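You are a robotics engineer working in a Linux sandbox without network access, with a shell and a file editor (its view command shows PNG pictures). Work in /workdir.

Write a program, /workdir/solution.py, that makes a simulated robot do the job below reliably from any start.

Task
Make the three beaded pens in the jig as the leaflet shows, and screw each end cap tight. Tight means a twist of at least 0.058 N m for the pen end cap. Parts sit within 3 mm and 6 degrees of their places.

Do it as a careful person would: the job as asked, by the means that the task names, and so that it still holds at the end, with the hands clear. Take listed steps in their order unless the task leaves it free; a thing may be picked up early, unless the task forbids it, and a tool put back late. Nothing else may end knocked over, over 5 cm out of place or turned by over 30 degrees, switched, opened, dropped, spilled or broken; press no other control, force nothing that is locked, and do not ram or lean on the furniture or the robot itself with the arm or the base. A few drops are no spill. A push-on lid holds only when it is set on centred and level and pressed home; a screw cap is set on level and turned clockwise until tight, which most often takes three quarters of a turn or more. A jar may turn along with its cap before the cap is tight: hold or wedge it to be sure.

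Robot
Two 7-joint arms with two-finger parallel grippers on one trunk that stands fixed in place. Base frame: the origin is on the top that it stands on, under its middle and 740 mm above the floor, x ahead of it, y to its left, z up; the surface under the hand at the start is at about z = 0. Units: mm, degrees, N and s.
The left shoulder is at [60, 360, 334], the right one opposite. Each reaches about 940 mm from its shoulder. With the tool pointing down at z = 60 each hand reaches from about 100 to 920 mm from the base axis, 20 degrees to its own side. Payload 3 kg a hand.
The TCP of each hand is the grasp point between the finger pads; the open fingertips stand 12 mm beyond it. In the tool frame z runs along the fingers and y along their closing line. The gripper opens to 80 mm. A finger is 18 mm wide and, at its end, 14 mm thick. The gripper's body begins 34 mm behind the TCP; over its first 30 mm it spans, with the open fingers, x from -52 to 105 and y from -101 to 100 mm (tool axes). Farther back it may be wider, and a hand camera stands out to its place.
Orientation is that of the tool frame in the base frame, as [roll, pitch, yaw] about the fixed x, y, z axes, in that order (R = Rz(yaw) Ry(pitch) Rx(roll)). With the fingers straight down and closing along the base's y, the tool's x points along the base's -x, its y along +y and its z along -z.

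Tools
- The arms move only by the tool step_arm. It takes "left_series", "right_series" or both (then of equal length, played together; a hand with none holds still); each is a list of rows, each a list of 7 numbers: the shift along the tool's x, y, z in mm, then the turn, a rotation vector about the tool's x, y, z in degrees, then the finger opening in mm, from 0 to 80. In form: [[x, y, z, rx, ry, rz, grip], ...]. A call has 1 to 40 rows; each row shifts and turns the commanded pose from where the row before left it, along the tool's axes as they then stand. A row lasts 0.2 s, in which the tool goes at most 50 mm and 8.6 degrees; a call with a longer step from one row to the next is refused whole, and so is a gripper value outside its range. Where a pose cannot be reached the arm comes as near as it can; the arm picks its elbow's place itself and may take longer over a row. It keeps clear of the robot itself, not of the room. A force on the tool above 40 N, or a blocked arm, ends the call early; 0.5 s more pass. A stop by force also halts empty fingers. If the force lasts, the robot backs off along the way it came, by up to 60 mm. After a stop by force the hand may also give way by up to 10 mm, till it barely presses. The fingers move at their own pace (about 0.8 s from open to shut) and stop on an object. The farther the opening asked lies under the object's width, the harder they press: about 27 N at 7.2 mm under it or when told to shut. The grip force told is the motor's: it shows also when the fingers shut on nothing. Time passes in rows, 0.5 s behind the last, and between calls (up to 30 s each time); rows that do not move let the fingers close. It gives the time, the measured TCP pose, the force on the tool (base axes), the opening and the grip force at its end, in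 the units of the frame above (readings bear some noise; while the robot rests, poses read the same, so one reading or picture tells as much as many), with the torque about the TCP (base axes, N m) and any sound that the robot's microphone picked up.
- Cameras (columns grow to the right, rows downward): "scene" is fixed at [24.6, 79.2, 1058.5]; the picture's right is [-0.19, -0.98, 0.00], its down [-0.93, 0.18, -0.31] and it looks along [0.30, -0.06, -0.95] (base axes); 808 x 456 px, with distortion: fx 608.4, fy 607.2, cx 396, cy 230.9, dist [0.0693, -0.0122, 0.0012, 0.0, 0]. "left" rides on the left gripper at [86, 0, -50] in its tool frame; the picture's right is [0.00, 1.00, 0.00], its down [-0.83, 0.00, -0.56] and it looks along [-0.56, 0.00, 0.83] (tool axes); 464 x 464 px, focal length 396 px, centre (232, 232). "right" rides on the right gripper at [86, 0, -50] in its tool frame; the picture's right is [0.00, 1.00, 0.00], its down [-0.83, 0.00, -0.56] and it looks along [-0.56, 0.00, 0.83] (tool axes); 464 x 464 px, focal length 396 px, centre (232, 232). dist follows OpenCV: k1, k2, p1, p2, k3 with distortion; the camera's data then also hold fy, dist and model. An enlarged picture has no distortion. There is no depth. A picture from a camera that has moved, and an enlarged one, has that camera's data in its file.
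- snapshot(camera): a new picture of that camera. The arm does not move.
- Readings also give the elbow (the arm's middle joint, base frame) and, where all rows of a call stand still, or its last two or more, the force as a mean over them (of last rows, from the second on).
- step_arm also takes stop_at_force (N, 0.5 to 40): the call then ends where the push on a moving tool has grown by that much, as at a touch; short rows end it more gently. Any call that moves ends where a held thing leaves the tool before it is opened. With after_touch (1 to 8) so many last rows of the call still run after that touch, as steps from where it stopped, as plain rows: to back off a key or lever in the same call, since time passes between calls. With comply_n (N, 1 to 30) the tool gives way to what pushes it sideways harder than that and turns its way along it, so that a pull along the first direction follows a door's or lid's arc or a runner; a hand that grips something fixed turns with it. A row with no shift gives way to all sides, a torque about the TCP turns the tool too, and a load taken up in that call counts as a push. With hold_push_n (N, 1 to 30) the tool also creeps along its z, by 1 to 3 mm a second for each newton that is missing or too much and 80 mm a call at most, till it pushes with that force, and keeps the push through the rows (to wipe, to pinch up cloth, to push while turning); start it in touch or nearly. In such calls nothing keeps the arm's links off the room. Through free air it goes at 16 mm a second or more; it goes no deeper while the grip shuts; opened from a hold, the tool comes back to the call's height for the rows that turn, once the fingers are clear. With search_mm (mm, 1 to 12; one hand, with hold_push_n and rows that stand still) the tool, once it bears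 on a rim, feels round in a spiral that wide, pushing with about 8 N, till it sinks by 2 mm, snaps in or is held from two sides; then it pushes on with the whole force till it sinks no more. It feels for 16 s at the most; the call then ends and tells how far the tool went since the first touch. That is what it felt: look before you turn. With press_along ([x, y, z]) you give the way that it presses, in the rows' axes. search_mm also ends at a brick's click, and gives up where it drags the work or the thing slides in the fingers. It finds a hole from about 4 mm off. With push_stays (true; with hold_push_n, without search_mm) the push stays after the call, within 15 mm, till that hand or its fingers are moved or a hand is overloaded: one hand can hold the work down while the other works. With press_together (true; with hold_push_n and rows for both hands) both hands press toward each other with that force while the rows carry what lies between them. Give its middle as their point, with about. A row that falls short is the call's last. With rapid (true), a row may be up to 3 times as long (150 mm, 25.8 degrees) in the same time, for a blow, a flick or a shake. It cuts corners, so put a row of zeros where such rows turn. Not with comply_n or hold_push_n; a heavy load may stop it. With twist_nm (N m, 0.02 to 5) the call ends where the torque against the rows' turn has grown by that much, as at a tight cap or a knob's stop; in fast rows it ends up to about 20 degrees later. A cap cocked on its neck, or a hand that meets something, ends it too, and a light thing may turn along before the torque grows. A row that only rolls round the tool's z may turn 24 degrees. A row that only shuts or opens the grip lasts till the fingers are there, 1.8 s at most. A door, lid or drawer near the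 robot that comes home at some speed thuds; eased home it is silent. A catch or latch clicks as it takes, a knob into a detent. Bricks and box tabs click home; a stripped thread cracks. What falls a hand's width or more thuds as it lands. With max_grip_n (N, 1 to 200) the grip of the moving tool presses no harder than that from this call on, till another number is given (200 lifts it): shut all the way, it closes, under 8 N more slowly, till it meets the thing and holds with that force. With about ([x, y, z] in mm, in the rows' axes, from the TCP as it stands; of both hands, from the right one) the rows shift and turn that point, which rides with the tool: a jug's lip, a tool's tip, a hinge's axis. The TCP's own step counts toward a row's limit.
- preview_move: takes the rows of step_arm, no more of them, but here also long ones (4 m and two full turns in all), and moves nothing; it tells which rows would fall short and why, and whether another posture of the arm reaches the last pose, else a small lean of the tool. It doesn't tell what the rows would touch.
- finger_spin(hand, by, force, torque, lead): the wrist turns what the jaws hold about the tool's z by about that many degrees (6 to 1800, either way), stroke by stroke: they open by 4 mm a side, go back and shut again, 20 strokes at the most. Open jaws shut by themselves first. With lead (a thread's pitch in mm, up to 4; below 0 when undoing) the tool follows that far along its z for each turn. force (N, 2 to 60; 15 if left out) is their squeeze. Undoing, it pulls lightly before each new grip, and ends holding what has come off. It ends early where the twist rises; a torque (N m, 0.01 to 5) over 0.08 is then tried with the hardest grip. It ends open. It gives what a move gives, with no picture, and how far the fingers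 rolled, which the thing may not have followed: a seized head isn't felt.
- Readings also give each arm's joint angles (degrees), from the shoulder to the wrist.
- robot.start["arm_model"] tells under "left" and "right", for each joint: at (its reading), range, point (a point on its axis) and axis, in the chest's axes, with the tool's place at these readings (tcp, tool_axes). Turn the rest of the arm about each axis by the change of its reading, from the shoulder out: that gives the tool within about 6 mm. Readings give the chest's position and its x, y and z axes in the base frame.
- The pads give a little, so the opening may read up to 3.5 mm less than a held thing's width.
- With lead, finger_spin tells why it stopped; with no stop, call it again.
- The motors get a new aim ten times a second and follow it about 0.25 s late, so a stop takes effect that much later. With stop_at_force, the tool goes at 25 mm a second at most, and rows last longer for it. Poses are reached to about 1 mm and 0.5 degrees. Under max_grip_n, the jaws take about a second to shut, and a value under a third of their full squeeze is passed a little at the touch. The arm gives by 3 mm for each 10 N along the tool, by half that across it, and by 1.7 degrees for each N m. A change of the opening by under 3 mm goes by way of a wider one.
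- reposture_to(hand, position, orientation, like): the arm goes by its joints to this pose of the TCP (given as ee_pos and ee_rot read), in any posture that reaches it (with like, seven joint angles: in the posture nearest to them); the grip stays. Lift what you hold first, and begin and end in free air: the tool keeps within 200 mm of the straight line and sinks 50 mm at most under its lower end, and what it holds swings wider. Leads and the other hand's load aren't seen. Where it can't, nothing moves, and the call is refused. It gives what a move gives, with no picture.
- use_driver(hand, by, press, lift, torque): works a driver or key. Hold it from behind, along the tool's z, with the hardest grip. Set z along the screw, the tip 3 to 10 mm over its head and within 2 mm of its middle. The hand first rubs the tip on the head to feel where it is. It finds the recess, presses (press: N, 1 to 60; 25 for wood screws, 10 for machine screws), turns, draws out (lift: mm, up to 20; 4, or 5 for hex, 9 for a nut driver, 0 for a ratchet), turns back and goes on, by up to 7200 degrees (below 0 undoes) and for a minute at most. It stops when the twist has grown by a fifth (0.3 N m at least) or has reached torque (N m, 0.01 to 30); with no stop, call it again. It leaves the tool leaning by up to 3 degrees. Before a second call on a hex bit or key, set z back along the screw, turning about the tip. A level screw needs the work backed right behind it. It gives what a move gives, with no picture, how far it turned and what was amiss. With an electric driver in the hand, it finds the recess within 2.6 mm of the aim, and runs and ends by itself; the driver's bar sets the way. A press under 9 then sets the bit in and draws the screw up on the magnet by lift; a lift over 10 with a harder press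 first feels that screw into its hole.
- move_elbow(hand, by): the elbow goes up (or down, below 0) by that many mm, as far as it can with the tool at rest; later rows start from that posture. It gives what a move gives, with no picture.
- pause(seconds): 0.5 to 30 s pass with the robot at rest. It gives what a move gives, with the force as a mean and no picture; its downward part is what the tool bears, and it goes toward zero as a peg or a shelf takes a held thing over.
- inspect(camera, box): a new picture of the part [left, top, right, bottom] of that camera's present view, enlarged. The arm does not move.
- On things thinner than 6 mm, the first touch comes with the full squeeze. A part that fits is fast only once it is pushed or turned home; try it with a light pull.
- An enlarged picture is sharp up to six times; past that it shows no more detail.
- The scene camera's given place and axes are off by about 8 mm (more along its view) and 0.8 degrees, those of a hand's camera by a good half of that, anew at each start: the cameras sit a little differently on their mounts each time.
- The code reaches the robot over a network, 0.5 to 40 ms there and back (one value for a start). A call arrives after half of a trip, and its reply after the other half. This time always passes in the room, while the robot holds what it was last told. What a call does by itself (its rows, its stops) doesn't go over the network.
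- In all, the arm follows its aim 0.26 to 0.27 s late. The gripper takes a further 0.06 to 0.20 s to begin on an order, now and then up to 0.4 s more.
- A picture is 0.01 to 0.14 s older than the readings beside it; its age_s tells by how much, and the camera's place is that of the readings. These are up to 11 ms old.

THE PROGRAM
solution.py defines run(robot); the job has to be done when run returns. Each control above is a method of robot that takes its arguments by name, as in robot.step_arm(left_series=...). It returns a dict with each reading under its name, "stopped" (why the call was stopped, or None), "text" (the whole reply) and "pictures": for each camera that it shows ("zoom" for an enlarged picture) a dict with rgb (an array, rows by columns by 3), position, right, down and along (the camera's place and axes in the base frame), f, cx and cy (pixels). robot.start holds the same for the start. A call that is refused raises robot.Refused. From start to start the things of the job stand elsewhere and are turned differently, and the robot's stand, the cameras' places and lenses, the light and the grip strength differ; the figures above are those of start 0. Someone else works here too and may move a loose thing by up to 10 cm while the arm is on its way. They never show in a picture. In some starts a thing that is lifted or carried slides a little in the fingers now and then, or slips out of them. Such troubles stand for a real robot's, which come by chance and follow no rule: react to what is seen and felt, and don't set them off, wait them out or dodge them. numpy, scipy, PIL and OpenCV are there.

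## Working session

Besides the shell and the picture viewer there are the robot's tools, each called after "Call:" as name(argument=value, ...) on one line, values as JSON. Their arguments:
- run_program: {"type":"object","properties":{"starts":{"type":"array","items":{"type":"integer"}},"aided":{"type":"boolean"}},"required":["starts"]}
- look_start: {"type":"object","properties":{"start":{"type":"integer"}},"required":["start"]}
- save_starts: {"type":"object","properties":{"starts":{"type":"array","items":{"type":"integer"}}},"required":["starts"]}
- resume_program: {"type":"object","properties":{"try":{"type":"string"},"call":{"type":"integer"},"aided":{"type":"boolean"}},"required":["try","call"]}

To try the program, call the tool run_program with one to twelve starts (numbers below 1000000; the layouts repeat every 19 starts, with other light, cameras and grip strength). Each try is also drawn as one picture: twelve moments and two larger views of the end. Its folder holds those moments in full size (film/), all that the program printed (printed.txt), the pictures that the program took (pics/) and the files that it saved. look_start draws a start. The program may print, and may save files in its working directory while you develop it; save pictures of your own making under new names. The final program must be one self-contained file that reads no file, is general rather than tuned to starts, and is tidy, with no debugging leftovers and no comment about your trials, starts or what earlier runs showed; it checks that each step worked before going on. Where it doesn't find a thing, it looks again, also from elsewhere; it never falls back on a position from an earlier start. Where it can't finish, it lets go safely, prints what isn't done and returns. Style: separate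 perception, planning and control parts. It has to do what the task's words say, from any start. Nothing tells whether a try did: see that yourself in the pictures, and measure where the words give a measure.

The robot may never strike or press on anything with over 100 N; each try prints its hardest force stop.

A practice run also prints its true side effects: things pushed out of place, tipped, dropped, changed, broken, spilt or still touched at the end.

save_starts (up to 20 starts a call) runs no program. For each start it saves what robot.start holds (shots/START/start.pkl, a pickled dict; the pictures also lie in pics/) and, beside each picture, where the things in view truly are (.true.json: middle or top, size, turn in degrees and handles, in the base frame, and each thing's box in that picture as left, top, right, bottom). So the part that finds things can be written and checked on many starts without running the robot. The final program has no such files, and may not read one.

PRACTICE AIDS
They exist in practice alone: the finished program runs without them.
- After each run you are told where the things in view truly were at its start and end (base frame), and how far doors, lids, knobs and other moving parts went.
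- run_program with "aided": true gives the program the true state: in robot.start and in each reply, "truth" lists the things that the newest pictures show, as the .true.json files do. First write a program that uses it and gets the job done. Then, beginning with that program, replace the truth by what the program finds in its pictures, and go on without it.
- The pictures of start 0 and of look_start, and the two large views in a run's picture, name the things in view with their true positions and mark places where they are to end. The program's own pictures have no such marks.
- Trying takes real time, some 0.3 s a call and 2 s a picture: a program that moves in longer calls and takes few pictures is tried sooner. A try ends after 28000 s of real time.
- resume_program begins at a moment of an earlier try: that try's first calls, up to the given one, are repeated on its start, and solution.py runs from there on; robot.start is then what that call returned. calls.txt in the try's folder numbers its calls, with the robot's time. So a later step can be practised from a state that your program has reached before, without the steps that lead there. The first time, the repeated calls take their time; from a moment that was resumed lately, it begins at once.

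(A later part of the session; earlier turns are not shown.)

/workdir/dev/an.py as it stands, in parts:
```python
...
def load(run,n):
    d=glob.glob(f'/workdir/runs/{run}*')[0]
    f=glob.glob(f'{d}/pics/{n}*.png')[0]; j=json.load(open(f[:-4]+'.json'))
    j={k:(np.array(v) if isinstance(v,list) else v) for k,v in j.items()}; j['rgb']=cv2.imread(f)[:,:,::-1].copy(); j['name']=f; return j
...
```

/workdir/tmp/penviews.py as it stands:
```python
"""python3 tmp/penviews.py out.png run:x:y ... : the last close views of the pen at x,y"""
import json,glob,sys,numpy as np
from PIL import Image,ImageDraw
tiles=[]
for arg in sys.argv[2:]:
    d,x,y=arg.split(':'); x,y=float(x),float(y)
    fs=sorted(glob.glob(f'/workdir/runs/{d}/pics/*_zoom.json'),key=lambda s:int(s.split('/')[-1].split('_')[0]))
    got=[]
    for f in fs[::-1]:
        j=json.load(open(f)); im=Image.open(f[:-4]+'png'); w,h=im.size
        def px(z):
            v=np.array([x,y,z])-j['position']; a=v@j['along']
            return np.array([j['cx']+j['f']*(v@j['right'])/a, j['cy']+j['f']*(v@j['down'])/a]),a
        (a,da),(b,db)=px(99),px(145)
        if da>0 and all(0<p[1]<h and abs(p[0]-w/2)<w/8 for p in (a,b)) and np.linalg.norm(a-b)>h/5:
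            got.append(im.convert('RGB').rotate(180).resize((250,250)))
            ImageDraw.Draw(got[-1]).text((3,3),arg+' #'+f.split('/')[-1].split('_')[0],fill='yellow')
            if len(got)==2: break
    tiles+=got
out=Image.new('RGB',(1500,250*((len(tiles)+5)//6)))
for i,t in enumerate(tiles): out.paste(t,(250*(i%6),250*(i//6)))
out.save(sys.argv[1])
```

```bash
cd /workdir && cat src/f_job.py
```

```text
# ======================================================================================
# The job
# ======================================================================================

LEAFLET_STEPS = (       # what each step adds to the pink, the teal and the black pen
    ((BARREL, "pink"), (BARREL, "teal"), (BARREL, "black")),
    ((ROUND, "green"), (ROUND, "orange"), (ROUND, "red")),
    ((DAISY, "white"), (WOODEN, "brown"), (LANTERN, "gold")),
    ((ROUND, "pink"), (ROUND, "blue"), (ROUND, "purple")),
    ((CAP, "chrome"), (CAP, "chrome"), (CAP, "chrome")))
GRIP_N, TOUCH_N = 22.0, 3.0


class Assembly:
    """Takes the parts to their pens, one by one, and checks each step."""

    def __init__(self, cell):
        self.cell, self.scene = cell, cell.scene

    def make_room(self, wanted):
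        """Moves aside the parts that could not be gripped once the pens stand."""
        parts = [part for kind, colour in dict.fromkeys(wanted) for part in self.scene.candidates(kind, colour)
                 if part.sure and kind is not BARREL]
        for part in shut_in(self.scene, [arm.kinematics for arm in self.cell.arms], parts):
            try:
                seen = self.cell.examine(self.cell.arms_for(part.p)[0], part)
                if seen:
                    self.set_down(self.take(seen, None, []).arm)
            except MISHAPS as setback:
                print(f"making room: {setback}")
                self.recover()

    def fit(self, pen, kind, colour):
        """Puts a pen's next part on. Returns whether that worked."""
        failed = []
        for attempt in range(12):
            try:
                if self.fell_on(pen, kind):
                    return True
                part = self.cell.find(kind, colour, pen, attempt // 4)
                if not part:
                    return False
                grasp = self.take(part, pen, failed)
                if grasp.direct:
                    self.mount(grasp.arm, pen)
                    return True
                self.set_down(grasp.arm)
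            except MISHAPS as setback:
                print(f"{colour} {kind.name}: {setback}")
                self.recover()
        return False

    def fell_on(self, pen, kind):
        """Whether a part that was lost over its pen has come to sit on it."""
        lost_at = self.cell.lost_at
        if kind is BARREL or lost_at is None or np.linalg.norm((lost_at - pen.barrel.p)[:2]) > 30:
            return False
        arm = self.cell.arms_for(lost_at)[0]
        self.cell.measure_pen(arm, pen)
        if not self.is_seated(arm, pen, kind, spun([np.eye(3)], np.arange(0.0, kind.period or 1.0, 6.0))):
            return False
        self.cell.lost_at = None
        pen.stack.append(kind)
        return True

    def recover(self):
        """Leaves both hands empty and clear."""
        for arm in self.cell.arms:
            with suppress(Setback):
                if arm.load:
                    arm.rise(max(0.0, 200.0 - arm.p[2]))
                    self.set_down(arm)
            with suppress(Setback):
                if arm.opening == 0:
                    self.cell.lost_at = arm.p
                    arm.release(max(arm.width, arm.gripped_width) + FINGER_PLAY)
                arm.rise(max(0.0, 200.0 - arm.p[2]))

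    def approach(self, part, pen, failed):
        """Brings an open hand over a part, for a grasp that has not failed before. Returns the grasp."""
        options = (option for option in self.cell.grasps(part, pen) if not any(option.pose.near(pose) for pose in failed[-3:]))
        for grasp in distinct(options, 25):
            if self.cell.travel(grasp.arm, grasp.pose.raised(clear_height(part)), grasp.opening, then=[grasp.pose]):
                return grasp
        failed.clear()
        raise Setback("no way to grip it was found")

    def take(self, part, pen, failed):
        """Picks a part up, and notes the grasp if that fails. Returns the grasp."""
        grasp = self.approach(part, pen, failed)
        failed.append(grasp.pose)
        self.pick(grasp, part)
        failed.pop()
        return grasp

    def pick(self, grasp, part):
        arm, clear = grasp.arm, clear_height(part)
        arm.settle(grasp.pose.raised(clear))
        now = measure_again(part, arm.close_view(*part.ends, reach=16.0))
        if now.support < 0.25:
            raise Setback("it is no longer where it was seen")
        pose = grasp.pose.shifted((now.tip - part.tip if part.kind is BARREL else now.p - part.p) * [1, 1, 0])
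        arm.settle(pose.raised(clear))
        arm.reach_down(-clear * UP)
        arm.grip(GRIP_N)
        if not -3.5 < arm.width - grasp.width < 2.5 or arm.width < 1.0:
            arm.release(grasp.opening)
            raise Setback("the fingers did not get it")
        load = grasp.load.carried(pose.p, pose.R).seen_from(arm.p, arm.R)
        for lift in (7.0, clear - 7.0):
            arm.rise(lift, 8.0)
            if arm.burden() > 0.8:
                arm.feel((pose.p[2] - arm.p[2]) * UP, 5.0, 2.0)
                arm.release(grasp.opening)
                raise Setback("it sticks to its board")
        self.scene.parts.remove(part)
        arm.load = arm.gripped = replace(load, p=load.p * [1, 0, 1])
        if self.check_load(arm) > 18 and part.sunk:
            arm.feel(-clear * UP, TOUCH_N, 2.0)
            arm.release(grasp.opening)
            self.scene.parts.append(part)
            raise Setback("it slid in the fingers")

    @staticmethod
    def check_load(arm):
        """Looks at how the part lies in the fingers. Returns how far its ends have moved."""
        before = arm.load
        arm.load = measure_load(arm.gripped, arm.close_view(*before.carried(arm.p, arm.R).ends, reach=16.0))
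        if arm.load.kind is not BARREL and np.linalg.norm(arm.load.p - arm.gripped.p) > 2.5:
            arm.gripped = arm.load
        return np.linalg.norm(arm.load.ends - before.ends, axis=1).max()

    def set_down(self, arm):
        opening = arm.width + FINGER_PLAY
        spot = next((option for option in distinct(set_downs(self.scene, arm.kinematics, arm.load, opening, arm.p), 12)
                     if self.cell.travel(arm, option.pose.raised(20), then=[option.pose])), None)
        if not spot:
            raise Setback("no place to set it down was found")
        if not arm.feel(-20.5 * UP, TOUCH_N, 2.0):
            arm.rise(0.8)
        self.scene.parts.append(replace(arm.load.carried(arm.p, arm.R), support=0.6))
        arm.release(opening)
        arm.rise(40)

    def mount(self, arm, pen):
        """Puts the held part on its rod, or a barrel in its socket, and lets go."""
        kind, opening = arm.load.kind, arm.width + FINGER_PLAY
        for roll in (0, 20, 20, 20):
            if kind is BARREL:
                arm.gripped = replace(arm.gripped, R=arm.gripped.R @ turn(roll * UP))
                mouth, way = self.cell.measure_mouth(arm, pen), UP
            else:
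                self.cell.measure_pen(arm, pen)
                mouth, way = pen.barrel.tip, pen.barrel.axis
            self.check_load(arm)
            goal = self.hover(arm, pen, mouth, opening)
            if self.enter(arm, goal, mouth, way):
                break
        else:
            raise Setback("it would not go on")
        if kind is CAP and goal.tilt == 0:
            arm.roll_about(arm.load.p, max(-100.0, arm.kinematics.middle_yaw(arm.p) - 140 - arm.aim.yaw))
        placed = arm.load.carried(arm.p, arm.R)
        arm.release(opening)
        arm.rise(max(PLATE_TOP + 2 * BARREL_HALF + 25 - arm.p[2], 20.0), 12.0)
        if kind is BARREL:
            self.cell.measure_pen(arm, pen)
        elif not self.is_seated(arm, pen, kind, spun([placed.R], (-12, -6, 0, 6, 12) if kind.period else (0,))):
            self.cell.lost_at = pen.barrel.p
            raise Setback("it is not seen on its pen")
        pen.stack.append(kind)

    def hover(self, arm, pen, mouth, opening):
        """Brings the held part above the mouth, by more than it may slide on the way. Returns the pose at which to let go."""
        above = 40.0 if arm.load.kind is BARREL else 14.0
        for _ in range(3):
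            options = distinct(placings(self.scene, arm.kinematics, arm.load, opening, pen, arm.aim.yaw), 12)
            goal = next((option.pose for option in options
                         if self.cell.travel(arm, entering(arm.load, option.pose, mouth).raised(above), then=[option.pose])), None)
            if not goal:
                raise Setback("as it is held, it cannot be put on")
            if self.check_load(arm) < 1.5:
                break
        return goal

    def enter(self, arm, goal, mouth, way):
        """Feels the part in, trying round about if it meets the rim. Returns whether it went home."""
        kind, start = arm.load.kind, entering(arm.load, goal, mouth)
        travel = (start.p[2] - goal.p[2]) / way[2]
        for aside in [np.zeros(3), *circle(2.2 if kind is BARREL else 1.2, 0.0, 6)[:-1]]:
            arm.move([start.shifted(aside).raised(3)], row_mm=4.0)
            arm.settle(start.shifted(aside).raised(3), 0.2)
            if arm.feel(-min(10.0, travel + 6) * way, TOUCH_N, 1.0):
                arm.feel(-(max(travel - 7, 0) + (3 if kind in (BARREL, CAP) else 0)) * way, TOUCH_N + 1, 3.0)
            if arm.p[2] < goal.p[2] + (2.2 if kind is CAP else 4.0):
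                return True
            arm.move([arm.aim.at_height(start.p[2] + 3)], row_mm=4.0)
        return False

    def is_seated(self, arm, pen, kind, turns):
        fit = self.cell.measure_seat(arm, pen, kind, None, turns, 12.0)
        return fit and abs(fit.p[2]) < (5.0 if kind is CAP else 3.0)


class Finishing:
    """Works on a pen in its socket: sets its beads square and screws its cap tight."""
    SEAT_NM, PROOF_NM = 0.05, 0.072     # the twists at which a cap has come down, and to which it is then brought
    CAP_HOLD, BARREL_PLAY = BARREL_HALF + 8.5, 9.5

    def __init__(self, cell, pen):
        self.cell, self.pen = cell, pen
        self.arm = min(cell.arms, key=lambda arm: abs(arm.kinematics.radius(pen.barrel.p) - 490) + 100 * (arm.p[2] > 400))
        self.middle_yaw = self.arm.kinematics.middle_yaw(pen.barrel.p)

    def hold(self, rise, yaw, width):
        """Brings the open fingers round the pen, so far above its barrel's middle."""
        arm = self.arm
        if arm.swivelled:
            self.cell.park(arm)
        self.cell.measure_pen(arm, self.pen)
        pose, above = (Pose(self.pen.barrel.p + height * self.pen.barrel.axis, yaw) for height in (rise, self.CAP_HOLD + 25))
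        if not self.cell.travel(arm, above, width + 9.0, then=[pose]):
            raise Setback("the pen cannot be reached")
        arm.settle(above)
        arm.reach_down(pose.p - above.p)
        arm.settle(pose)

    def hold_cap(self, yaw):
        self.hold(self.CAP_HOLD, self.middle_yaw + yaw, 2 * CAP.radius)

    def leave(self):
        self.arm.release(self.arm.width + 9.0 * (self.arm.opening == 0))
        self.arm.rise(self.pen.barrel.p[2] + self.CAP_HOLD + 35 - self.arm.p[2])

    def skew(self):
        """How far the pen's bead that is not round, if it has one, is turned against the jig."""
        for index, kind in enumerate(self.pen.stack):
            turns = spun([np.eye(3)], np.arange(0.0, kind.period or 1.0, 5.0))
            fit = kind.flats and self.cell.measure_seat(self.arm, self.pen, kind, index, turns, 2.0)
            if fit:
                return wrap(bearing(fit.R[:, 0]) - bearing(self.cell.scene.jig.R[:, 0]), kind.period)
        return None

    def true_bead(self):
        """Turns the top bead, which is not round, in line with the jig if it is not."""
        kind = self.pen.stack[-1]
        for _ in range(3):
            skew = self.skew()
            if skew is None or abs(skew) < 6:
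                return
            end = self.middle_yaw - skew / 2
            end += wrap(bearing(self.cell.scene.jig.R[:, 0]) + kind.flats[-1] - 90 - end, kind.period)
            self.hold(self.pen.seat(kind, -1) + 10.5, end + skew, 2 * kind.radius)
            self.arm.grip(10.0)
            self.arm.roll_about(np.zeros(3), -skew)
            self.leave()

    def spin_down(self):
        """Spins the cap a turn at a time, with the fingers kept off the bead below it. Returns whether the twist rose."""
        self.hold_cap(120.0)
        height = self.arm.p[2]
        for _ in range(9):
            if self.arm.spin(300, 20.0, self.SEAT_NM, 0.7):
                return True
            self.arm.settle(self.arm.aim.at_height(height), 0.2)
        return False

    def screw_down(self):
        """Runs the cap down its thread, and backs it off again if it binds too high."""
        seated = self.spin_down()
        self.leave()
        self.cell.measure_pen(self.arm, self.pen)
        fit = self.cell.measure_seat(self.arm, self.pen, CAP, None, [np.eye(3)], 12.0)
        if not fit:
            self.pen.stack.remove(CAP)
            self.cell.lost_at = self.pen.barrel.p
            raise Setback("it is no longer on its pen")
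        if seated and fit.p[2] > 1.6:
            self.hold_cap(-120.0)
            self.arm.spin(-200, 20.0, 0.08, -0.7)
            self.leave()
        if not seated or fit.p[2] > 1.6:
            raise Setback("it does not run down its thread")

    def prove(self):
        """Twists the cap in strokes too short for the barrel to turn over in its socket, till two have met the twist."""
        arm, met = self.arm, 0
        self.hold_cap(70.0)
        for _ in range(7):
            arm.grip(200.0)
            met += arm.wrench(22.0, self.PROOF_NM)
            arm.roll_about(np.zeros(3), 6.0)
            if met == 2:
                return
            arm.release(2 * CAP.radius + 9.0)
        raise Setback("it does not take the twist")

    def centre(self, twist):
        """Turns the gripped pen, brings its cap over the middle of the socket, lets go and looks."""
        arm, barrel = self.arm, self.pen.barrel
        arm.roll_about(np.zeros(3), twist)
        arm.settle(replace(arm.aim, p=barrel.p - (BARREL_HALF - 0.7 * barrel.sunk) * barrel.axis).at_height(arm.p[2]), 0.2)
        self.leave()
        self.cell.measure_pen(arm, self.pen)

    def askew(self):
        """How far the pen is turned from where its barrel and its bead would be equally well in line with the jig."""
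        barrel = wrap(bearing(self.pen.barrel.R[:, 0]) - bearing(self.cell.scene.jig.R[:, 1]), BARREL.period)
        bead = self.skew()
        return barrel if bead is None else barrel + np.clip(bead - barrel, -9.0, 9.0) / 2

    def true_up(self):
        """Turns the gripped pen to the end of its play in the socket and back to the middle, and then
        corrects it till it is seen to stand upright and in line."""
        self.arm.wrench(16.0, 0.02)
        self.centre(self.BARREL_PLAY)
        for _ in range(6):
            askew = self.askew()
            if self.pen.barrel.lean < 0.9 and abs(askew) < 2.0:
                break
            self.hold_cap(wrap(bearing(self.pen.barrel.axis) - 90 - self.middle_yaw, 180.0))
            self.arm.grip(10.0)
            self.centre(-np.clip(askew, -6.0, 6.0))
        if self.pen.barrel.lean > 3.0 or self.pen.barrel.p[2] > PLATE_TOP + BARREL_HALF + 2:
            raise Setback("the pen does not stand straight in its socket")


def straighten(assembly, pen):
    try:
        Finishing(assembly.cell, pen).true_bead()
    except MISHAPS as setback:
        print(f"the {pen.colour} pen's {pen.stack[-1].name}: {setback}")
        assembly.recover()


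def tighten(assembly, pen):
    """Finishes a capped pen. Returns whether its cap is tight."""
    tight = False
    for _ in range(4):
        finishing = Finishing(assembly.cell, pen)
        try:
            if CAP not in pen.stack and not assembly.fit(pen, CAP, "chrome"):
                break
            if not tight:
                finishing.screw_down()
            finishing.prove()
            tight = True
            finishing.true_up()
            break
        except MISHAPS as setback:
            print(f"the {pen.colour} pen's cap: {setback}")
            assembly.recover()
    return tight


def run(robot):
    cell = Cell(robot)
    assembly, undone = Assembly(cell), []
    try:
        cell.survey()
        for arm in cell.arms[::-1]:
            cell.calibrate_near(arm)
        assembly.make_room(sum(LEAFLET_STEPS, ()))
        pens = sorted(cell.scene.pens, key=lambda pen: BARREL.colours.index(pen.colour))
        for count, step in enumerate(LEAFLET_STEPS):
            for pen, (kind, colour) in zip(pens, step):
                if len(pen.stack) < count or not assembly.fit(pen, kind, colour):
                    undone.append(f"the {colour} {kind.name} is not on the {pen.colour} pen")
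                elif kind.flats:
                    straighten(assembly, pen)
                elif kind is CAP and not tighten(assembly, pen):
                    undone.append(f"the {pen.colour} pen's cap is not proved tight")
    except MISHAPS as setback:
        undone.append(f"the pens are not finished, as {setback}")
        assembly.recover()
    for arm in cell.arms:
        with suppress(Setback):
            cell.park(arm)
    print("Not done: " + "; ".join(undone) if undone else "The three pens are made and their caps are tight.")
```

View /workdir/runs/037_start155/film.png

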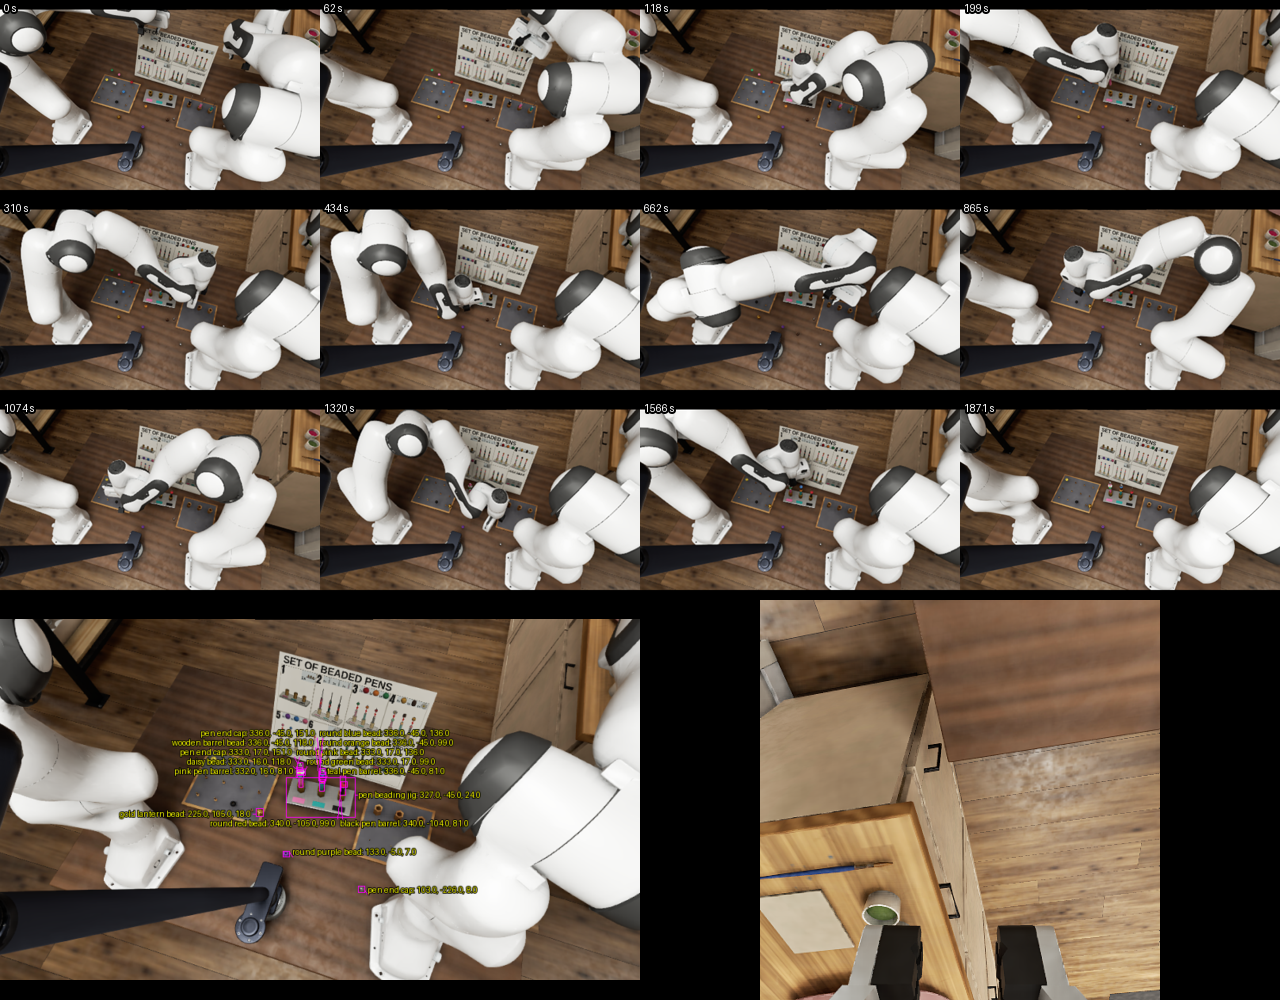

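```bash
cd /workdir && python3 tmp/penviews.py tmp/end1.png 037_start154:231:-45 037_start166:308:-85 037_start155:336:-45 && cat > tmp/ptviews.py <<'EOF'
"""python3 tmp/ptviews.py out.png run x y z : close views centred on a point"""
import json,glob,sys,numpy as np
from PIL import Image,ImageDraw
d=sys.argv[2]; P=np.array(list(map(float,sys.argv[3:6])))
fs=sorted(glob.glob(f'/workdir/runs/{d}/pics/*_zoom.json'),key=lambda s:int(s.split('/')[-1].split('_')[0]))
got=[]
for f in fs:
    j=json.load(open(f)); im=Image.open(f[:-4]+'png'); w,h=im.size
    v=P-j['position']; a=v@j['along']
    p=np.array([j['cx']+j['f']*(v@j['right'])/a, j['cy']+j['f']*(v@j['down'])/a])
    if a>0 and abs(p[0]-w/2)<w/6 and abs(p[1]-h/2)<h/6 and j['f']/a>3:
        t=im.convert('RGB').rotate(180).resize((375,375)); ImageDraw.Draw(t).text((3,3),'#'+f.split('/')[-1].split('_')[0],fill='yellow'); got.append(t)
print(len(got))
got=got[:12]
out=Image.new('RGB',(1500,375*((len(got)+3)//4)))
for i,t in enumerate(got): out.paste(t,(375*(i%4),375*(i//4)))
out.save(sys.argv[1])
EOF
python3 tmp/ptviews.py tmp/lant.png 037_start155 225 105 18
```

```text
33
```

View /workdir/tmp/end1.png

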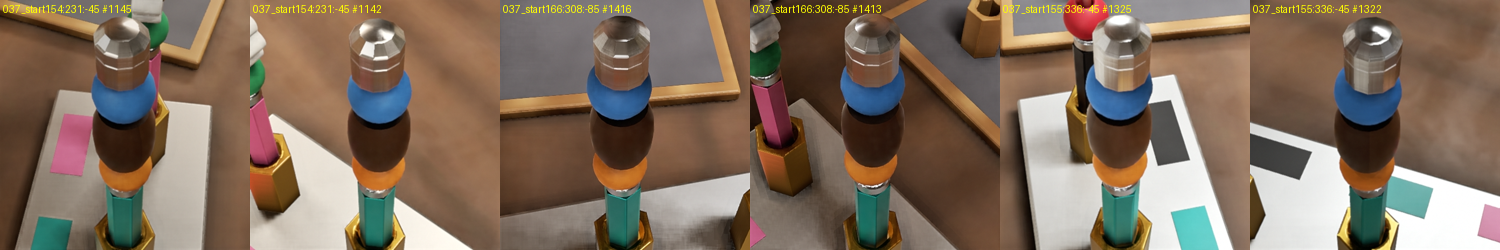

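View /workdir/tmp/lant.png

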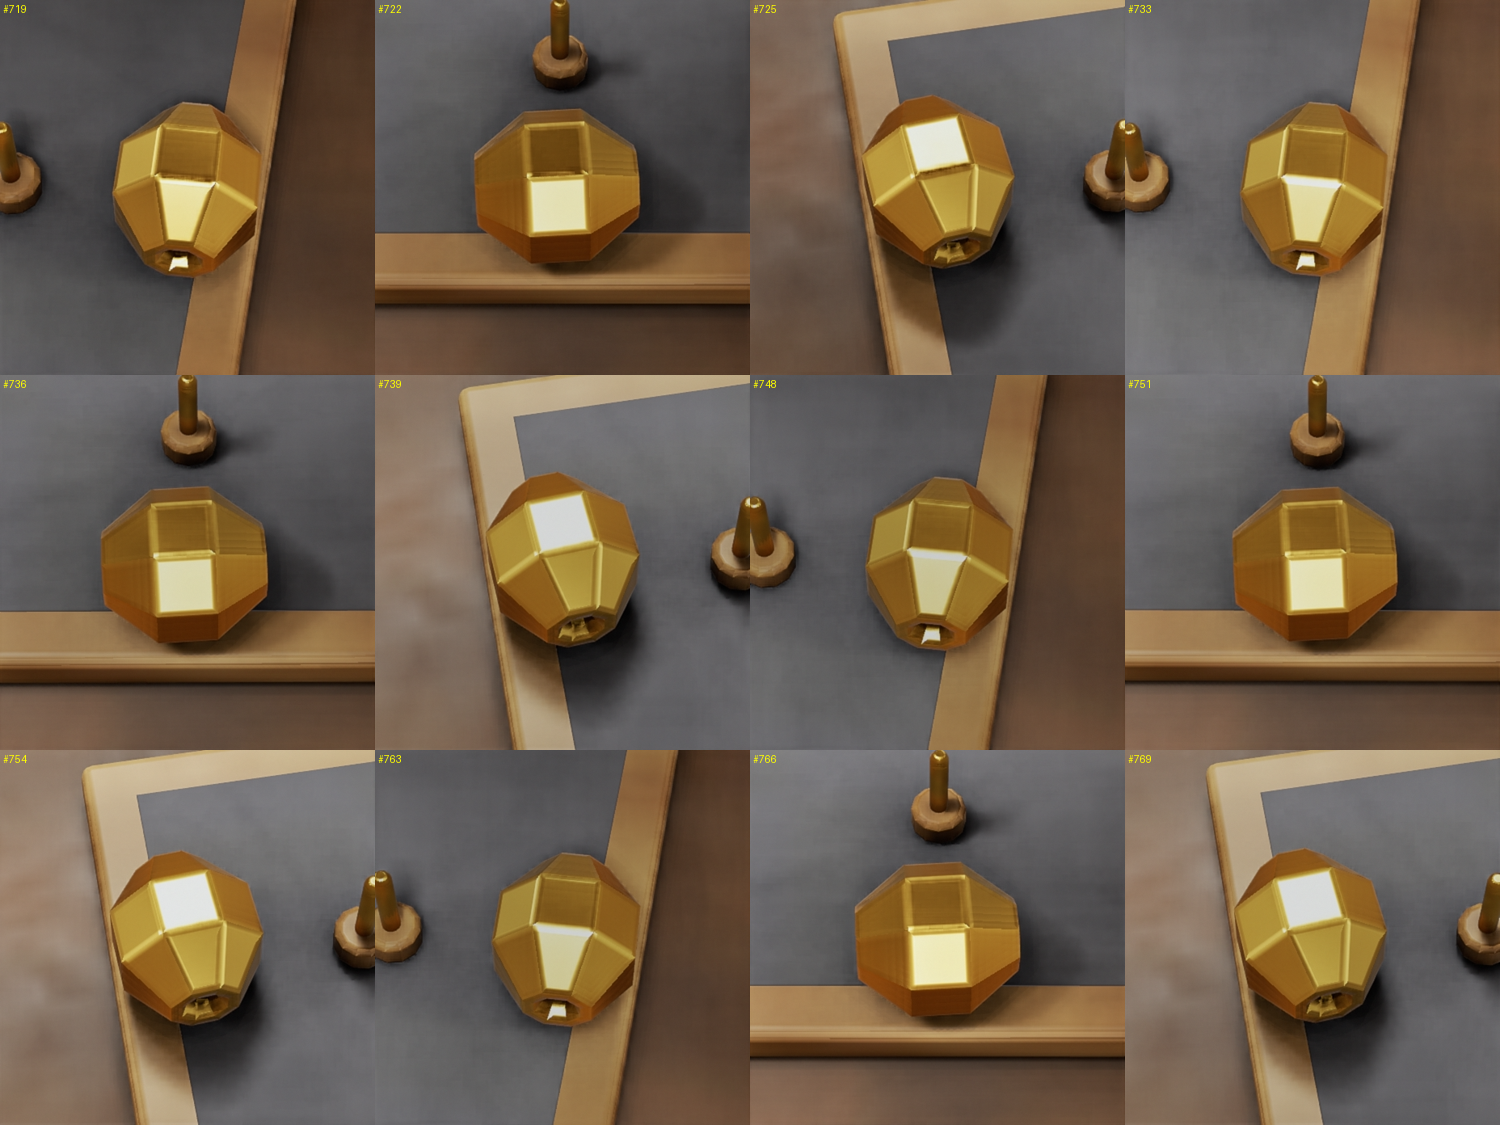

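```bash
cd /workdir && cat src/b3_shapes.py src/b4_scene.py
```

```text
# ======================================================================================
# Perception: the shapes of the things
# ======================================================================================

BOARD_TOP, HOLDER_TOP, PLATE_TOP, SOCKET_TOP = 8.0, 38.0, 12.0, 48.0
LEAFLET_HALF, LEAFLET_TOP, LEAFLET_SLOPE = 210.0, 265.0, 1.732
BARREL_HALF, COLLAR_TOP, BODY_BELOW = 69.0, 11.0, 26.0                          # from a barrel's middle
BEVEL = 4.3                                                                     # degrees to each side of a barrel's corners
SOCKETS_AT = np.array([[u, 8.0, SOCKET_TOP] for u in (-60.0, 0.0, 60.0)])       # in the jig's frame
LABELS_AT = np.array([[u, -27.0, PLATE_TOP] for u in (-60.0, 0.0, 60.0)])
HOLDERS_AT = np.array([[45.0, v, BOARD_TOP] for v in (-60.0, 0.0, 60.0)])       # in the barrel board's frame
PEGS_AT = np.array([[u, v, BOARD_TOP] for u in (-60.0, 0.0, 60.0) for v in (-84.0, -28.0, 28.0, 84.0)])


def circle(radius, z, sides=24, start=0.0):
    angles = np.radians(start + 360.0 * np.arange(sides + 1) / sides)
    return np.column_stack([radius * np.cos(angles), radius * np.sin(angles), np.full(sides + 1, float(z))])


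def turned_body(profile, sides=32):
    return np.vstack([circle(radius, z, sides)[:-1] for radius, z in profile])


def ring(radius, z, slope_a, slope_b, crease, outline=0.0, sides=24):
    """A circular edge between two faces whose normals rise by the slopes given."""
    outward = circle(1.0, 0.0, sides, 180.0 / sides)[:-1]
    faces = [outward * np.cos(np.radians(slope)) + UP * np.sin(np.radians(slope)) for slope in (slope_a, slope_b)]
    return Lines.through(circle(radius, z, sides), *faces, outline, crease)


def ridges(low, high, sides, crease, outline=0.0):
    """The lengthwise edges of a faceted body between two (radius, z) levels."""
    slope = np.arctan2(low[0] - high[0], high[1] - low[1])
    faces = circle(np.cos(slope), np.sin(slope), sides, -180.0 / sides)
    return [Lines.through([a, b], faces[i], faces[i + 1], outline, crease)
            for i, (a, b) in enumerate(zip(circle(*low, sides)[:-1], circle(*high, sides)[:-1]))]


def round_bead_shape():
    profile = [(8.25 * np.cos(a), 8.25 * np.sin(a)) for a in np.radians(np.linspace(-64, 64, 17))]
    holes = [ring(radius, end * z, end * 90, end * 90, weight)
             for end in (-1, 1) for radius, z, weight in ((2.3, 6.0, 0.8), (3.4, 7.6, 0.8))]
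    return Shape([turned_body(profile)], holes)


def wooden_bead_shape():
    profile = [(9.0 - 2.0 * (z / 11) ** 2, z) for z in np.linspace(-11, 11, 9)]
    ends = [edge for end in (-1, 1) for edge in (ring(7.0, end * 11, end * 90, end * 20, 1.0),
                                                 ring(3.35, end * 11, end * 90, end * 90, 1.5))]
    return Shape([turned_body(profile)], ends)


def lantern_shape():
    band, tip = (10.45, 4.05), (5.25, 10.8)
    lines = ridges((band[0], -band[1]), band, 8, 0.5) + ridges(band, tip, 8, 0.5)
    lines += ridges((tip[0], -tip[1]), (band[0], -band[1]), 8, 0.5)
    for end in (-1, 1):
        lines += [ring(band[0], end * band[1], 0, end * 37, 0.5, sides=8),
                  ring(tip[0], end * tip[1], end * 37, end * 90, 1.0, sides=8),
                  ring(3.2, end * tip[1], end * 90, end * 90, 1.0, sides=8)]
    return Shape([turned_body([(radius, end * z) for end in (-1, 1) for radius, z in (band, tip)], 8)], lines)


def cap_shape():
    profile = [(6.35, -7.5), (6.35, 3.7), (3.95, 6.5), (1.6, 7.2), (0.1, 7.4)]
    return Shape([turned_body(profile)], [ring(6.35, 3.7, 0, 45, 1.0), ring(6.35, 1.0, 0, 0, 0.6), ring(3.95, 6.5, 45, 72, 0.8),
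                                          ring(6.35, -7.5, 0, -90, 1.0), ring(3.0, -7.5, -90, -90, 1.0)])


def daisy_shape():
    """The hole runs along z and the faces look along y."""
    half = 4.8

    def petal_radius(angle):
        return 9.05 + 2.3 * np.abs(np.cos(4 * angle))

    def hides(at, sight):
        x, y, z = np.moveaxis(at[:, None] + sight[:, None] * np.array([1.5, 3.0, 5.0, 8.0])[:, None], 2, 0)
        return ((np.abs(y) < half - 0.2) & (np.hypot(x, z) < petal_radius(np.arctan2(z, x)) - 0.5)).any(1)

    angles = np.radians(np.linspace(0, 360, 97))
    rim = petal_radius(angles)[:, None] * np.column_stack([np.cos(angles), 0 * angles, np.sin(angles)])
    rim[:, 2] = np.clip(rim[:, 2], -11, 11)
    face = np.array([0.0, 1.0, 0.0])
    sides = unit(cross(face, np.diff(rim, axis=0)))
    lines = [Lines.through([corner - half * face, corner + half * face], sides[i - 1], sides[i],
                           *((0.0, 0.3) if i % 12 == 6 else (1.0, 0.0)))
             for i, corner in enumerate(rim[:-1])]
    for end in (-1, 1):
        lines += [Lines.through(rim + end * half * face, end * face, sides, 1.0, 0.45),
                  Lines.through(circle(3.7, end * half)[:, [0, 2, 1]], end * face, end * face, 0.0, 0.8),
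                  ring(2.2, end * 10.75, end * 90, end * 90, 2.5)]
    return Shape(lines=lines, hides=hides)


def barrel_shape(sunk=0.0, beaded=0.0, capped=False):
    """About its middle; a corner points along x. It may stand in a hole that deep, carry
    beads that high and have its cap on."""
    def hides(at, sight):
        rises = np.array([[0.0], [0.15], [0.3], [0.5], [0.75], [1.0]]) * (COLLAR_TOP + beaded - at[:, 2])
        ahead = at + sight * (rises / np.maximum(sight[:, 2], 0.05))[..., None]
        within = np.hypot(ahead[..., 0], ahead[..., 1]) < 9.0
        return (within & (ahead[..., 2] >= COLLAR_TOP) & (rises > 0)).any(0)

    foot, shoulder = (6.35, max(sunk - BARREL_HALF, -55.0)), (6.35, 6.1)
    bodies = [turned_body([(5.77, 6.1), (5.77, 9.7), (4.9, COLLAR_TOP)])]
    lines = [ring(*shoulder, 0, 90, 1.0, sides=6), ring(4.9, COLLAR_TOP, 40, 90, 0.7)]
    lines += ridges(foot, shoulder, 6, 0.3 if capped else 0.5, 1.0)
    if capped:
        lines += ridges((6.35, BARREL_HALF - 5), (6.35, BARREL_HALF + 5), 32, 0.0, 3.0)
        lines += [Lines.through(6.1 * heading(corner + side) + np.outer([foot[1], 5.5], UP), heading(corner - 25),
                                heading(corner + 25), 0.0, 0.5) for corner in range(0, 360, 60) for side in (-BEVEL, BEVEL)]
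    else:
        bodies.append(turned_body([(1.5, COLLAR_TOP + 2), (1.5, BARREL_HALF - 1.1), (0.7, BARREL_HALF)], 16))
        lines.append(ring(0.7, BARREL_HALF, 55, 90, 2.0, sides=12))
    if not sunk:
        bodies.append(turned_body([(3.6, -60.5), (0.7, -BARREL_HALF)], 16))
        lines += [ring(*foot, 0, -30, 0.5, 1.5, sides=6), ring(4.0, -60.0, -20, -60, 0.0, 1.5)]
    return Shape(bodies, lines, hides if beaded else None)


def directions(step, lowest):
    """Frames whose z axes cover the sphere from straight up down to the given tilt."""
    frames = []
    for tilt in np.arange(0.0, lowest + 1, step):
        span = 180.0 if tilt == lowest == 90 else 360.0
        count = max(1, round(span * np.sin(np.radians(tilt)) / step))
        frames += [turn(tilt * heading(yaw)) for yaw in np.arange(count) * span / count]
    return frames


def leaning(*ways):
    """Frames whose z axes lean by each tilt given, toward yaws so far apart."""
    return [turn(tilt * heading(yaw)) for tilt, step in ways for yaw in np.arange(0.0, 360.0, step)]


def spun(frames, angles):
    return [frame @ turn(angle * UP) for frame in frames for angle in angles]


def daisy_turns(step, rolls):
    """Standing on its petals, leaning or flat; turned by half a petal or more about its face's middle."""
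    ways = [(0, step, rolls), (30, 2 * step, rolls[:2]), (60, 2 * step, rolls[:2]), (90, 180, np.arange(0, rolls[-1] + 12, 11.25))]
    return [turn(yaw * UP) @ turn([lean, 0, 0]) @ turn([0, roll, 0])
            for lean, every, some in ways for yaw in range(0, 360 if lean % 90 else 180, every) for roll in some]


def rectangle(half_x, half_y, z, centre=(0.0, 0.0)):
    corners = ((1, -1), (1, 1), (-1, 1), (-1, -1), (1, -1))
    return np.array([[centre[0] + sx * half_x, centre[1] + sy * half_y, z] for sx, sy in corners])


def slab(half_x, half_y, top):
    outward = circle(1.0, 0.0, 4)[:-1]
    return Lines.through(rectangle(half_x, half_y, top), UP, outward, 1.0, 0.7, step=3.0)


def printed(corners):
    return Lines.through(corners, UP, UP, 0.0, 1.0, step=3.0)


def board_shape(half_x, half_y):
    return Shape(lines=[slab(half_x, half_y, BOARD_TOP), printed(rectangle(half_x - 8, half_y - 8, BOARD_TOP))])


def socket_shape():
    """About the middle of its mouth; a corner points along x."""
    low, high = (11.8, PLATE_TOP - SOCKET_TOP), (11.8, 0.0)
    return Shape(lines=[*ridges(low, high, 6, 0.4, 1.0), ring(*high, 0, 90, 1.0, 1.0, sides=6),
                        ring(*low, 0, -90, 0.0, 0.4, sides=6)])


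def jig_shape():
    return Shape(lines=[slab(95.0, 42.5, PLATE_TOP)] + [printed(rectangle(18.0, 8.0, PLATE_TOP, at[:2])) for at in LABELS_AT])


def leaflet_shape():
    """About the middle of the foot of its face, which leans back along x."""
    top = np.array([LEAFLET_TOP / LEAFLET_SLOPE, 0.0, LEAFLET_TOP])
    side, face = np.array([0.0, 1.0, 0.0]), [-LEAFLET_SLOPE, 0.0, 1.0]
    paper = [top - LEAFLET_HALF * side, -LEAFLET_HALF * side, LEAFLET_HALF * side, top + LEAFLET_HALF * side]
    frames = [[y * side + 0.04 * top, y * side + 0.85 * top] for y in (10.0 - LEAFLET_HALF, LEAFLET_HALF - 10.0)]
    return Shape(lines=[Lines.through(corners, face, face, 0.0, 1.0, step=3.0) for corners in [paper, *frames]])


# ======================================================================================
# Perception: what is known of the scene
# ======================================================================================

@dataclass(frozen=True, eq=False)
class Kind:
    """A kind of part. Its own z runs along its hole, or along a barrel toward the rod's tip."""
    name: str
    shape: Shape
    turns: tuple                # the ways it may lie: roughly, and finely
    radius: float
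    length: float
    colours: tuple
    period: float = 0.0         # it looks the same when turned by this much; 0 if round
    flats: tuple = ()           # the bearings, in its own frame, across which it can be gripped; () for any
    reversible: bool = True


ROUND = Kind("round bead", round_bead_shape(), (directions(45, 90), directions(15, 90)), 8.25, 15.0,
             ("red", "orange", "yellow", "green", "blue", "purple", "pink", "black"))
WOODEN = Kind("wooden bead", wooden_bead_shape(), (directions(30, 90), directions(18, 90)), 9.0, 22.0, ("brown",))
LANTERN = Kind("lantern bead", lantern_shape(), tuple(spun(directions(step, 90), (0, 15, 30)) for step in (45, 18)), 10.5, 22.0,
               ("gold",), 45.0, (22.5, 67.5, 112.5, 157.5))
DAISY = Kind("daisy bead", daisy_shape(), (daisy_turns(15, (0, 22.5)), daisy_turns(10, np.arange(0, 180, 22.5))), 11.3, 22.0,
             ("white",), 180.0, (90.0, 0.0))
CAP = Kind("end cap", cap_shape(), (leaning((0, 360), (45, 60), (90, 12), (160, 45)), directions(18, 180)), 6.35, 15.0,
           ("chrome",), reversible=False)
BARREL = Kind("barrel", barrel_shape(), (), 6.65, 2 * BARREL_HALF, ("pink", "teal", "black"), 60.0, reversible=False)


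@dataclass(frozen=True, eq=False)
class Flat:
    """A flat piece of furniture: its looks, the yaws that it may have, and its size."""
    shape: Shape
    yaws: range
    half: tuple
    top: float


PEG_BOARD = Flat(board_shape(100, 120), range(-90, 90, 3), (100, 120), BOARD_TOP)
BARREL_BOARD = Flat(board_shape(100, 100), range(-45, 45, 3), (100, 100), BOARD_TOP)
JIG = Flat(jig_shape(), range(0, 360, 4), (95, 42.5), PLATE_TOP)
FLATS = (PEG_BOARD, BARREL_BOARD, JIG)

COLOURS = {  # hue, its spread, then the ranges of saturation and value
    "red": (-4, 7, 0.5, 1.0, 0.3, 1.0), "orange": (33, 7, 0.4, 1.0, 0.45, 1.0), "yellow": (51, 7, 0.3, 1.0, 0.45, 1.0),
    "green": (146, 12, 0.3, 1.0, 0.25, 1.0), "teal": (168, 16, 0.15, 1.0, 0.2, 1.0), "blue": (206, 12, 0.3, 1.0, 0.3, 1.0),
    "purple": (283, 14, 0.3, 1.0, 0.25, 1.0), "pink": (333, 13, 0.12, 0.62, 0.45, 1.0), "black": (0, 999, 0.0, 0.6, 0.0, 0.18),
    "brown": (20, 12, 0.1, 0.8, 0.12, 0.75), "gold": (39, 10, 0.35, 0.95, 0.35, 1.0), "white": (0, 999, 0.0, 0.25, 0.55, 1.0),
    "chrome": (0, 999, 0.0, 0.45, 0.25, 1.0)}


def colour_at(views, place, radius):
    """Hue, saturation and value of what the views show round a place."""
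    spots = shift_grid(radius, radius / 4, [0.0])[:, :2]
    spots = spots[np.hypot(*spots.T) <= radius]
    rgb = np.median([sample(view.rgb, view.project(place + spots @ view.axes.T[:2])) for view in views], axis=(0, 1))
    return cv2.cvtColor(np.float32([[rgb / 255]]), cv2.COLOR_RGB2HSV)[0, 0]


def colour_misfit(hsv, name):
    """About 1 at the edge of what passes for the named colour."""
    hue, spread, *ranges = COLOURS[name]
    beyond = np.abs(hsv[..., 1:] - np.clip(hsv[..., 1:], ranges[::2], ranges[1::2])) / 0.06
    return np.sqrt((wrap(hsv[..., 0] - hue) / spread) ** 2 + (beyond ** 2).sum(-1))


@dataclass(frozen=True)
class Column:
    """An obstacle that stands on the table: a rectangle grown by a radius, up to a top
    that may rise along its own x."""
    at: np.ndarray
    top: float
    radius: float = 0.0
    half: tuple = (0.0, 0.0)
    yaw: float = 0.0
    slope: float = 0.0

    def distance(self, points):
        (c, s, _), dx, dy = heading(self.yaw), points[..., 0] - self.at[0], points[..., 1] - self.at[1]
        x = c * dx + s * dy
        u, v = np.abs(x) - self.half[0], np.abs(c * dy - s * dx) - self.half[1]
        beside = np.hypot(np.maximum(u, 0), np.maximum(v, 0)) + np.minimum(np.maximum(u, v), 0) - self.radius
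        above = (points[..., 2] - self.top - self.slope * np.clip(x, -self.half[0], self.half[0])) / np.hypot(1, self.slope)
        return np.hypot(np.maximum(beside, 0), np.maximum(above, 0)) + np.minimum(np.maximum(beside, above), 0)


UNSEEN = [Column(np.array([300.0, 0.0]), 170.0, 0.0, (300.0, 800.0)),       # what to keep above before anything is known
          Column(np.array([750.0, 0.0]), 275.0, 0.0, (250.0, 800.0))]


def distance_to(columns, points, horizon=60.0):
    """How far each point is from the nearest column, up to the horizon."""
    flat = points.reshape(-1, 3)
    low, high = flat.min(0), flat.max(0)
    nearest = np.full(points.shape[:-1], horizon, np.float32)
    for column in columns:
        gap = np.linalg.norm(np.clip(column.at[:2], low[:2], high[:2]) - column.at[:2]) - np.hypot(*column.half) - column.radius
        if max(gap, low[2] - column.top - column.slope * column.half[0]) < horizon:
            nearest = np.minimum(nearest, column.distance(points))
    return nearest


def in_sight(columns, eye, place, girth=4.0, skip=14.0):
    steps = np.arange(skip, max(np.linalg.norm(eye - place) - 20, skip + 1), 4.0)
    return distance_to(columns, place + steps[:, None] * unit(eye - place), 2 * girth + 1).min() > girth


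@dataclass(eq=False)
class Part:
    kind: Kind
    p: np.ndarray
    R: np.ndarray
    hsv: np.ndarray
    support: float = 0.0
    sunk: float = 0.0           # how deep a barrel stands in a hole
    examined: bool = False      # whether it has been seen from close by

    @property
    def axis(self):
        return self.R[:, 2]

    @property
    def tip(self):
        return self.p + self.kind.length / 2 * self.axis

    @property
    def ends(self):
        return np.array([2 * self.p - self.tip, self.tip])

    @property
    def sure(self):
        return self.kind is BARREL or self.support > 0.48

    @property
    def lean(self):
        """How far it is from standing upright."""
        angle = angle_between(self.axis, UP)
        return min(angle, 180 - angle) if self.kind.reversible else angle

    @property
    def unrest(self):
        """How far it is from the way it rests on the table."""
        return abs(90 - self.lean) if self.kind is BARREL else self.lean

    @property
    def shape(self):
        return barrel_shape(self.sunk) if self.sunk else self.kind.shape

    def carried(self, p, R):
        """The part as it lies when its frame of reference is at that pose."""
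        return replace(self, p=p + R @ self.p, R=R @ self.R)

    def seen_from(self, p, R):
        return replace(self, p=(self.p - p) @ R, R=R.T @ self.R)

    def columns(self):
        points = self.p + self.kind.shape.points @ self.R.T
        if self.sunk:
            return [Column(self.p, self.p[2] + COLLAR_TOP, 8.0), Column(self.tip, self.tip[2], 2.0)]
        centre, size, yaw = cv2.minAreaRect(points[:, :2].astype(np.float32))
        radius = 0.5 * min(size) * (1.0 if self.kind is ROUND or self.axis[2] > 0.95 else 0.4)
        return [Column(np.array(centre), points[:, 2].max(), radius, (size[0] / 2 - radius, size[1] / 2 - radius), yaw)]


@dataclass(eq=False)
class Pen:
    """One of the jig's three places and what has been put there, from the barrel up."""
    colour: str
    index: int
    stack: list = field(default_factory=list)
    barrel: Part = None

    @property
    def beaded(self):
        return sum(kind.length for kind in self.stack if kind not in (BARREL, CAP))

    def seat(self, kind, below=None):
        """How far above the barrel's middle a part's middle lies, on top of all or of so many parts."""
        return BARREL_HALF + 1.0 if kind is CAP else COLLAR_TOP + sum(bead.length for bead in self.stack[1:below]) + kind.length / 2


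@dataclass(eq=False)
class Scene:
    fixed: list                 # the robot's own feet
    peg_board: Fit = None
    barrel_board: Fit = None
    jig: Fit = None
    leaflet: Fit = None
    pens: list = field(default_factory=list)
    parts: list = field(default_factory=list)

    def socket(self, pen):
        return self.jig.p + self.jig.R @ SOCKETS_AT[pen.index]

    def holders(self):
        return self.barrel_board.p + HOLDERS_AT @ self.barrel_board.R.T

    def holes(self):
        """Where a loose barrel may stand, in a holder or an empty socket: its foot, its yaw and the hole's depth."""
        depth = SOCKET_TOP - PLATE_TOP
        return ([(foot, bearing(self.barrel_board.R[:, 0]), HOLDER_TOP - BOARD_TOP) for foot in self.holders()]
                + [(self.socket(pen) - depth * UP, bearing(self.jig.R[:, 1]), depth) for pen in self.pens if not pen.barrel])

    @property
    def flats(self):
        return [self.peg_board, self.barrel_board, self.jig]

    def slabs(self):
        return [Column(fit.p, model.top, 0.0, model.half, bearing(fit.R[:, 0])) for fit, model in zip(self.flats, FLATS) if fit]

    def shift(self, index, new):
        """Notes that one of the flat things has been moved, with what stands on it."""
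        old, slab = self.flats[index], self.slabs()[index]
        for part in self.parts + [pen.barrel for pen in self.pens if pen.barrel]:
            if slab.distance(part.p * [1, 1, 0]) < 0:
                moved = part.seen_from(old.p, old.R).carried(new.p, new.R)
                part.p, part.R = moved.p, moved.R
        old.p, old.R = new.p, new.R

    def level(self, place):
        """The height of what one would stand a thing on there."""
        return max([slab.top for slab in self.slabs() if slab.distance(place * [1, 1, 0]) < 0], default=0.0)

    def is_open(self, place):
        """Whether a loose part could lie there."""
        return 30 < place[0] < 720 and distance_to(self.fixed, place) > 0

    def pegs(self):
        pegs = self.peg_board.p + PEGS_AT @ self.peg_board.R.T
        pins = self.barrel_board.p + (HOLDERS_AT * [-1, 1, 1]) @ self.barrel_board.R.T
        return ([Column(at, 13.0, 4.8) for at in pegs] + [Column(at, 27.0, 1.8) for at in pegs]
                + [Column(at, 14.0, 1.5) for at in pins])

    def tall_furniture(self):
        run, foot, yaw = LEAFLET_TOP / LEAFLET_SLOPE, self.leaflet.p, bearing(self.leaflet.R[:, 0])
        return [*self.fixed, *(Column(at, HOLDER_TOP, 12.0) for at in self.holders()),
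                *(Column(self.socket(pen), SOCKET_TOP, 12.0) for pen in self.pens),
                Column(foot + run / 2 * heading(yaw), LEAFLET_TOP / 2, 0.0, (run / 2, LEAFLET_HALF + 5), yaw, LEAFLET_SLOPE),
                Column(foot + (run + 20) * heading(yaw), LEAFLET_TOP, 0.0, (22, LEAFLET_HALF + 5), yaw)]

    def pen_columns(self, pen):
        if not pen.barrel:
            return []
        top = pen.barrel.p[2] + COLLAR_TOP + pen.beaded
        capped = [Column(pen.barrel.tip, pen.barrel.tip[2] + 11, 7.0)]
        return pen.barrel.columns() + [Column(pen.barrel.p, top, 12.0)] * (pen.beaded > 0) + capped * (CAP in pen.stack)

    def obstacles(self, but=None):
        """Everything that stands on the table and its slabs, but for the given part."""
        if not self.pens:
            return [*self.fixed, *UNSEEN]
        return [*self.pegs(), *self.tall_furniture(),
                *(column for part in self.parts if part is not but and part.sure for column in part.columns()),
                *(column for pen in self.pens for column in self.pen_columns(pen))]

    def screens(self, but=None):
        """The obstacles that are tall enough to hide a part."""
        return [column for column in self.obstacles(but) if column.top > 35]

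    def candidates(self, kind, colour):
        """The loose parts that pass for what is asked, the likeliest first."""
        parts = sorted((part for part in self.parts if part.kind is kind), key=lambda part: -part.support)
        if len(kind.colours) == 1 or not parts:
            return parts
        misfits = np.array([[colour_misfit(part.hsv, name) for name in kind.colours] for part in parts])
        limit = 4.0 if kind is BARREL else 2.5
        rows, columns = optimize.linear_sum_assignment(np.minimum(misfits, limit + 0.5) ** 2 - [[part.support] for part in parts])
        return [parts[i] for i, j in zip(rows, columns) if kind.colours[j] == colour and misfits[i, j] < limit]

    def lookalikes(self, kind, colour):
        """The parts that have only been seen from afar and may yet be what is asked."""
        def may_be(part):
            if BARREL in (kind, part.kind):
                return part.kind is kind
            return colour_misfit(part.hsv, colour) < 2.5 or min(colour_misfit(part.hsv, name) for name in part.kind.colours) > 1.6

        parts = [part for part in self.parts if not part.examined and may_be(part)]
        return sorted(parts, key=lambda part: colour_misfit(part.hsv, colour))
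```

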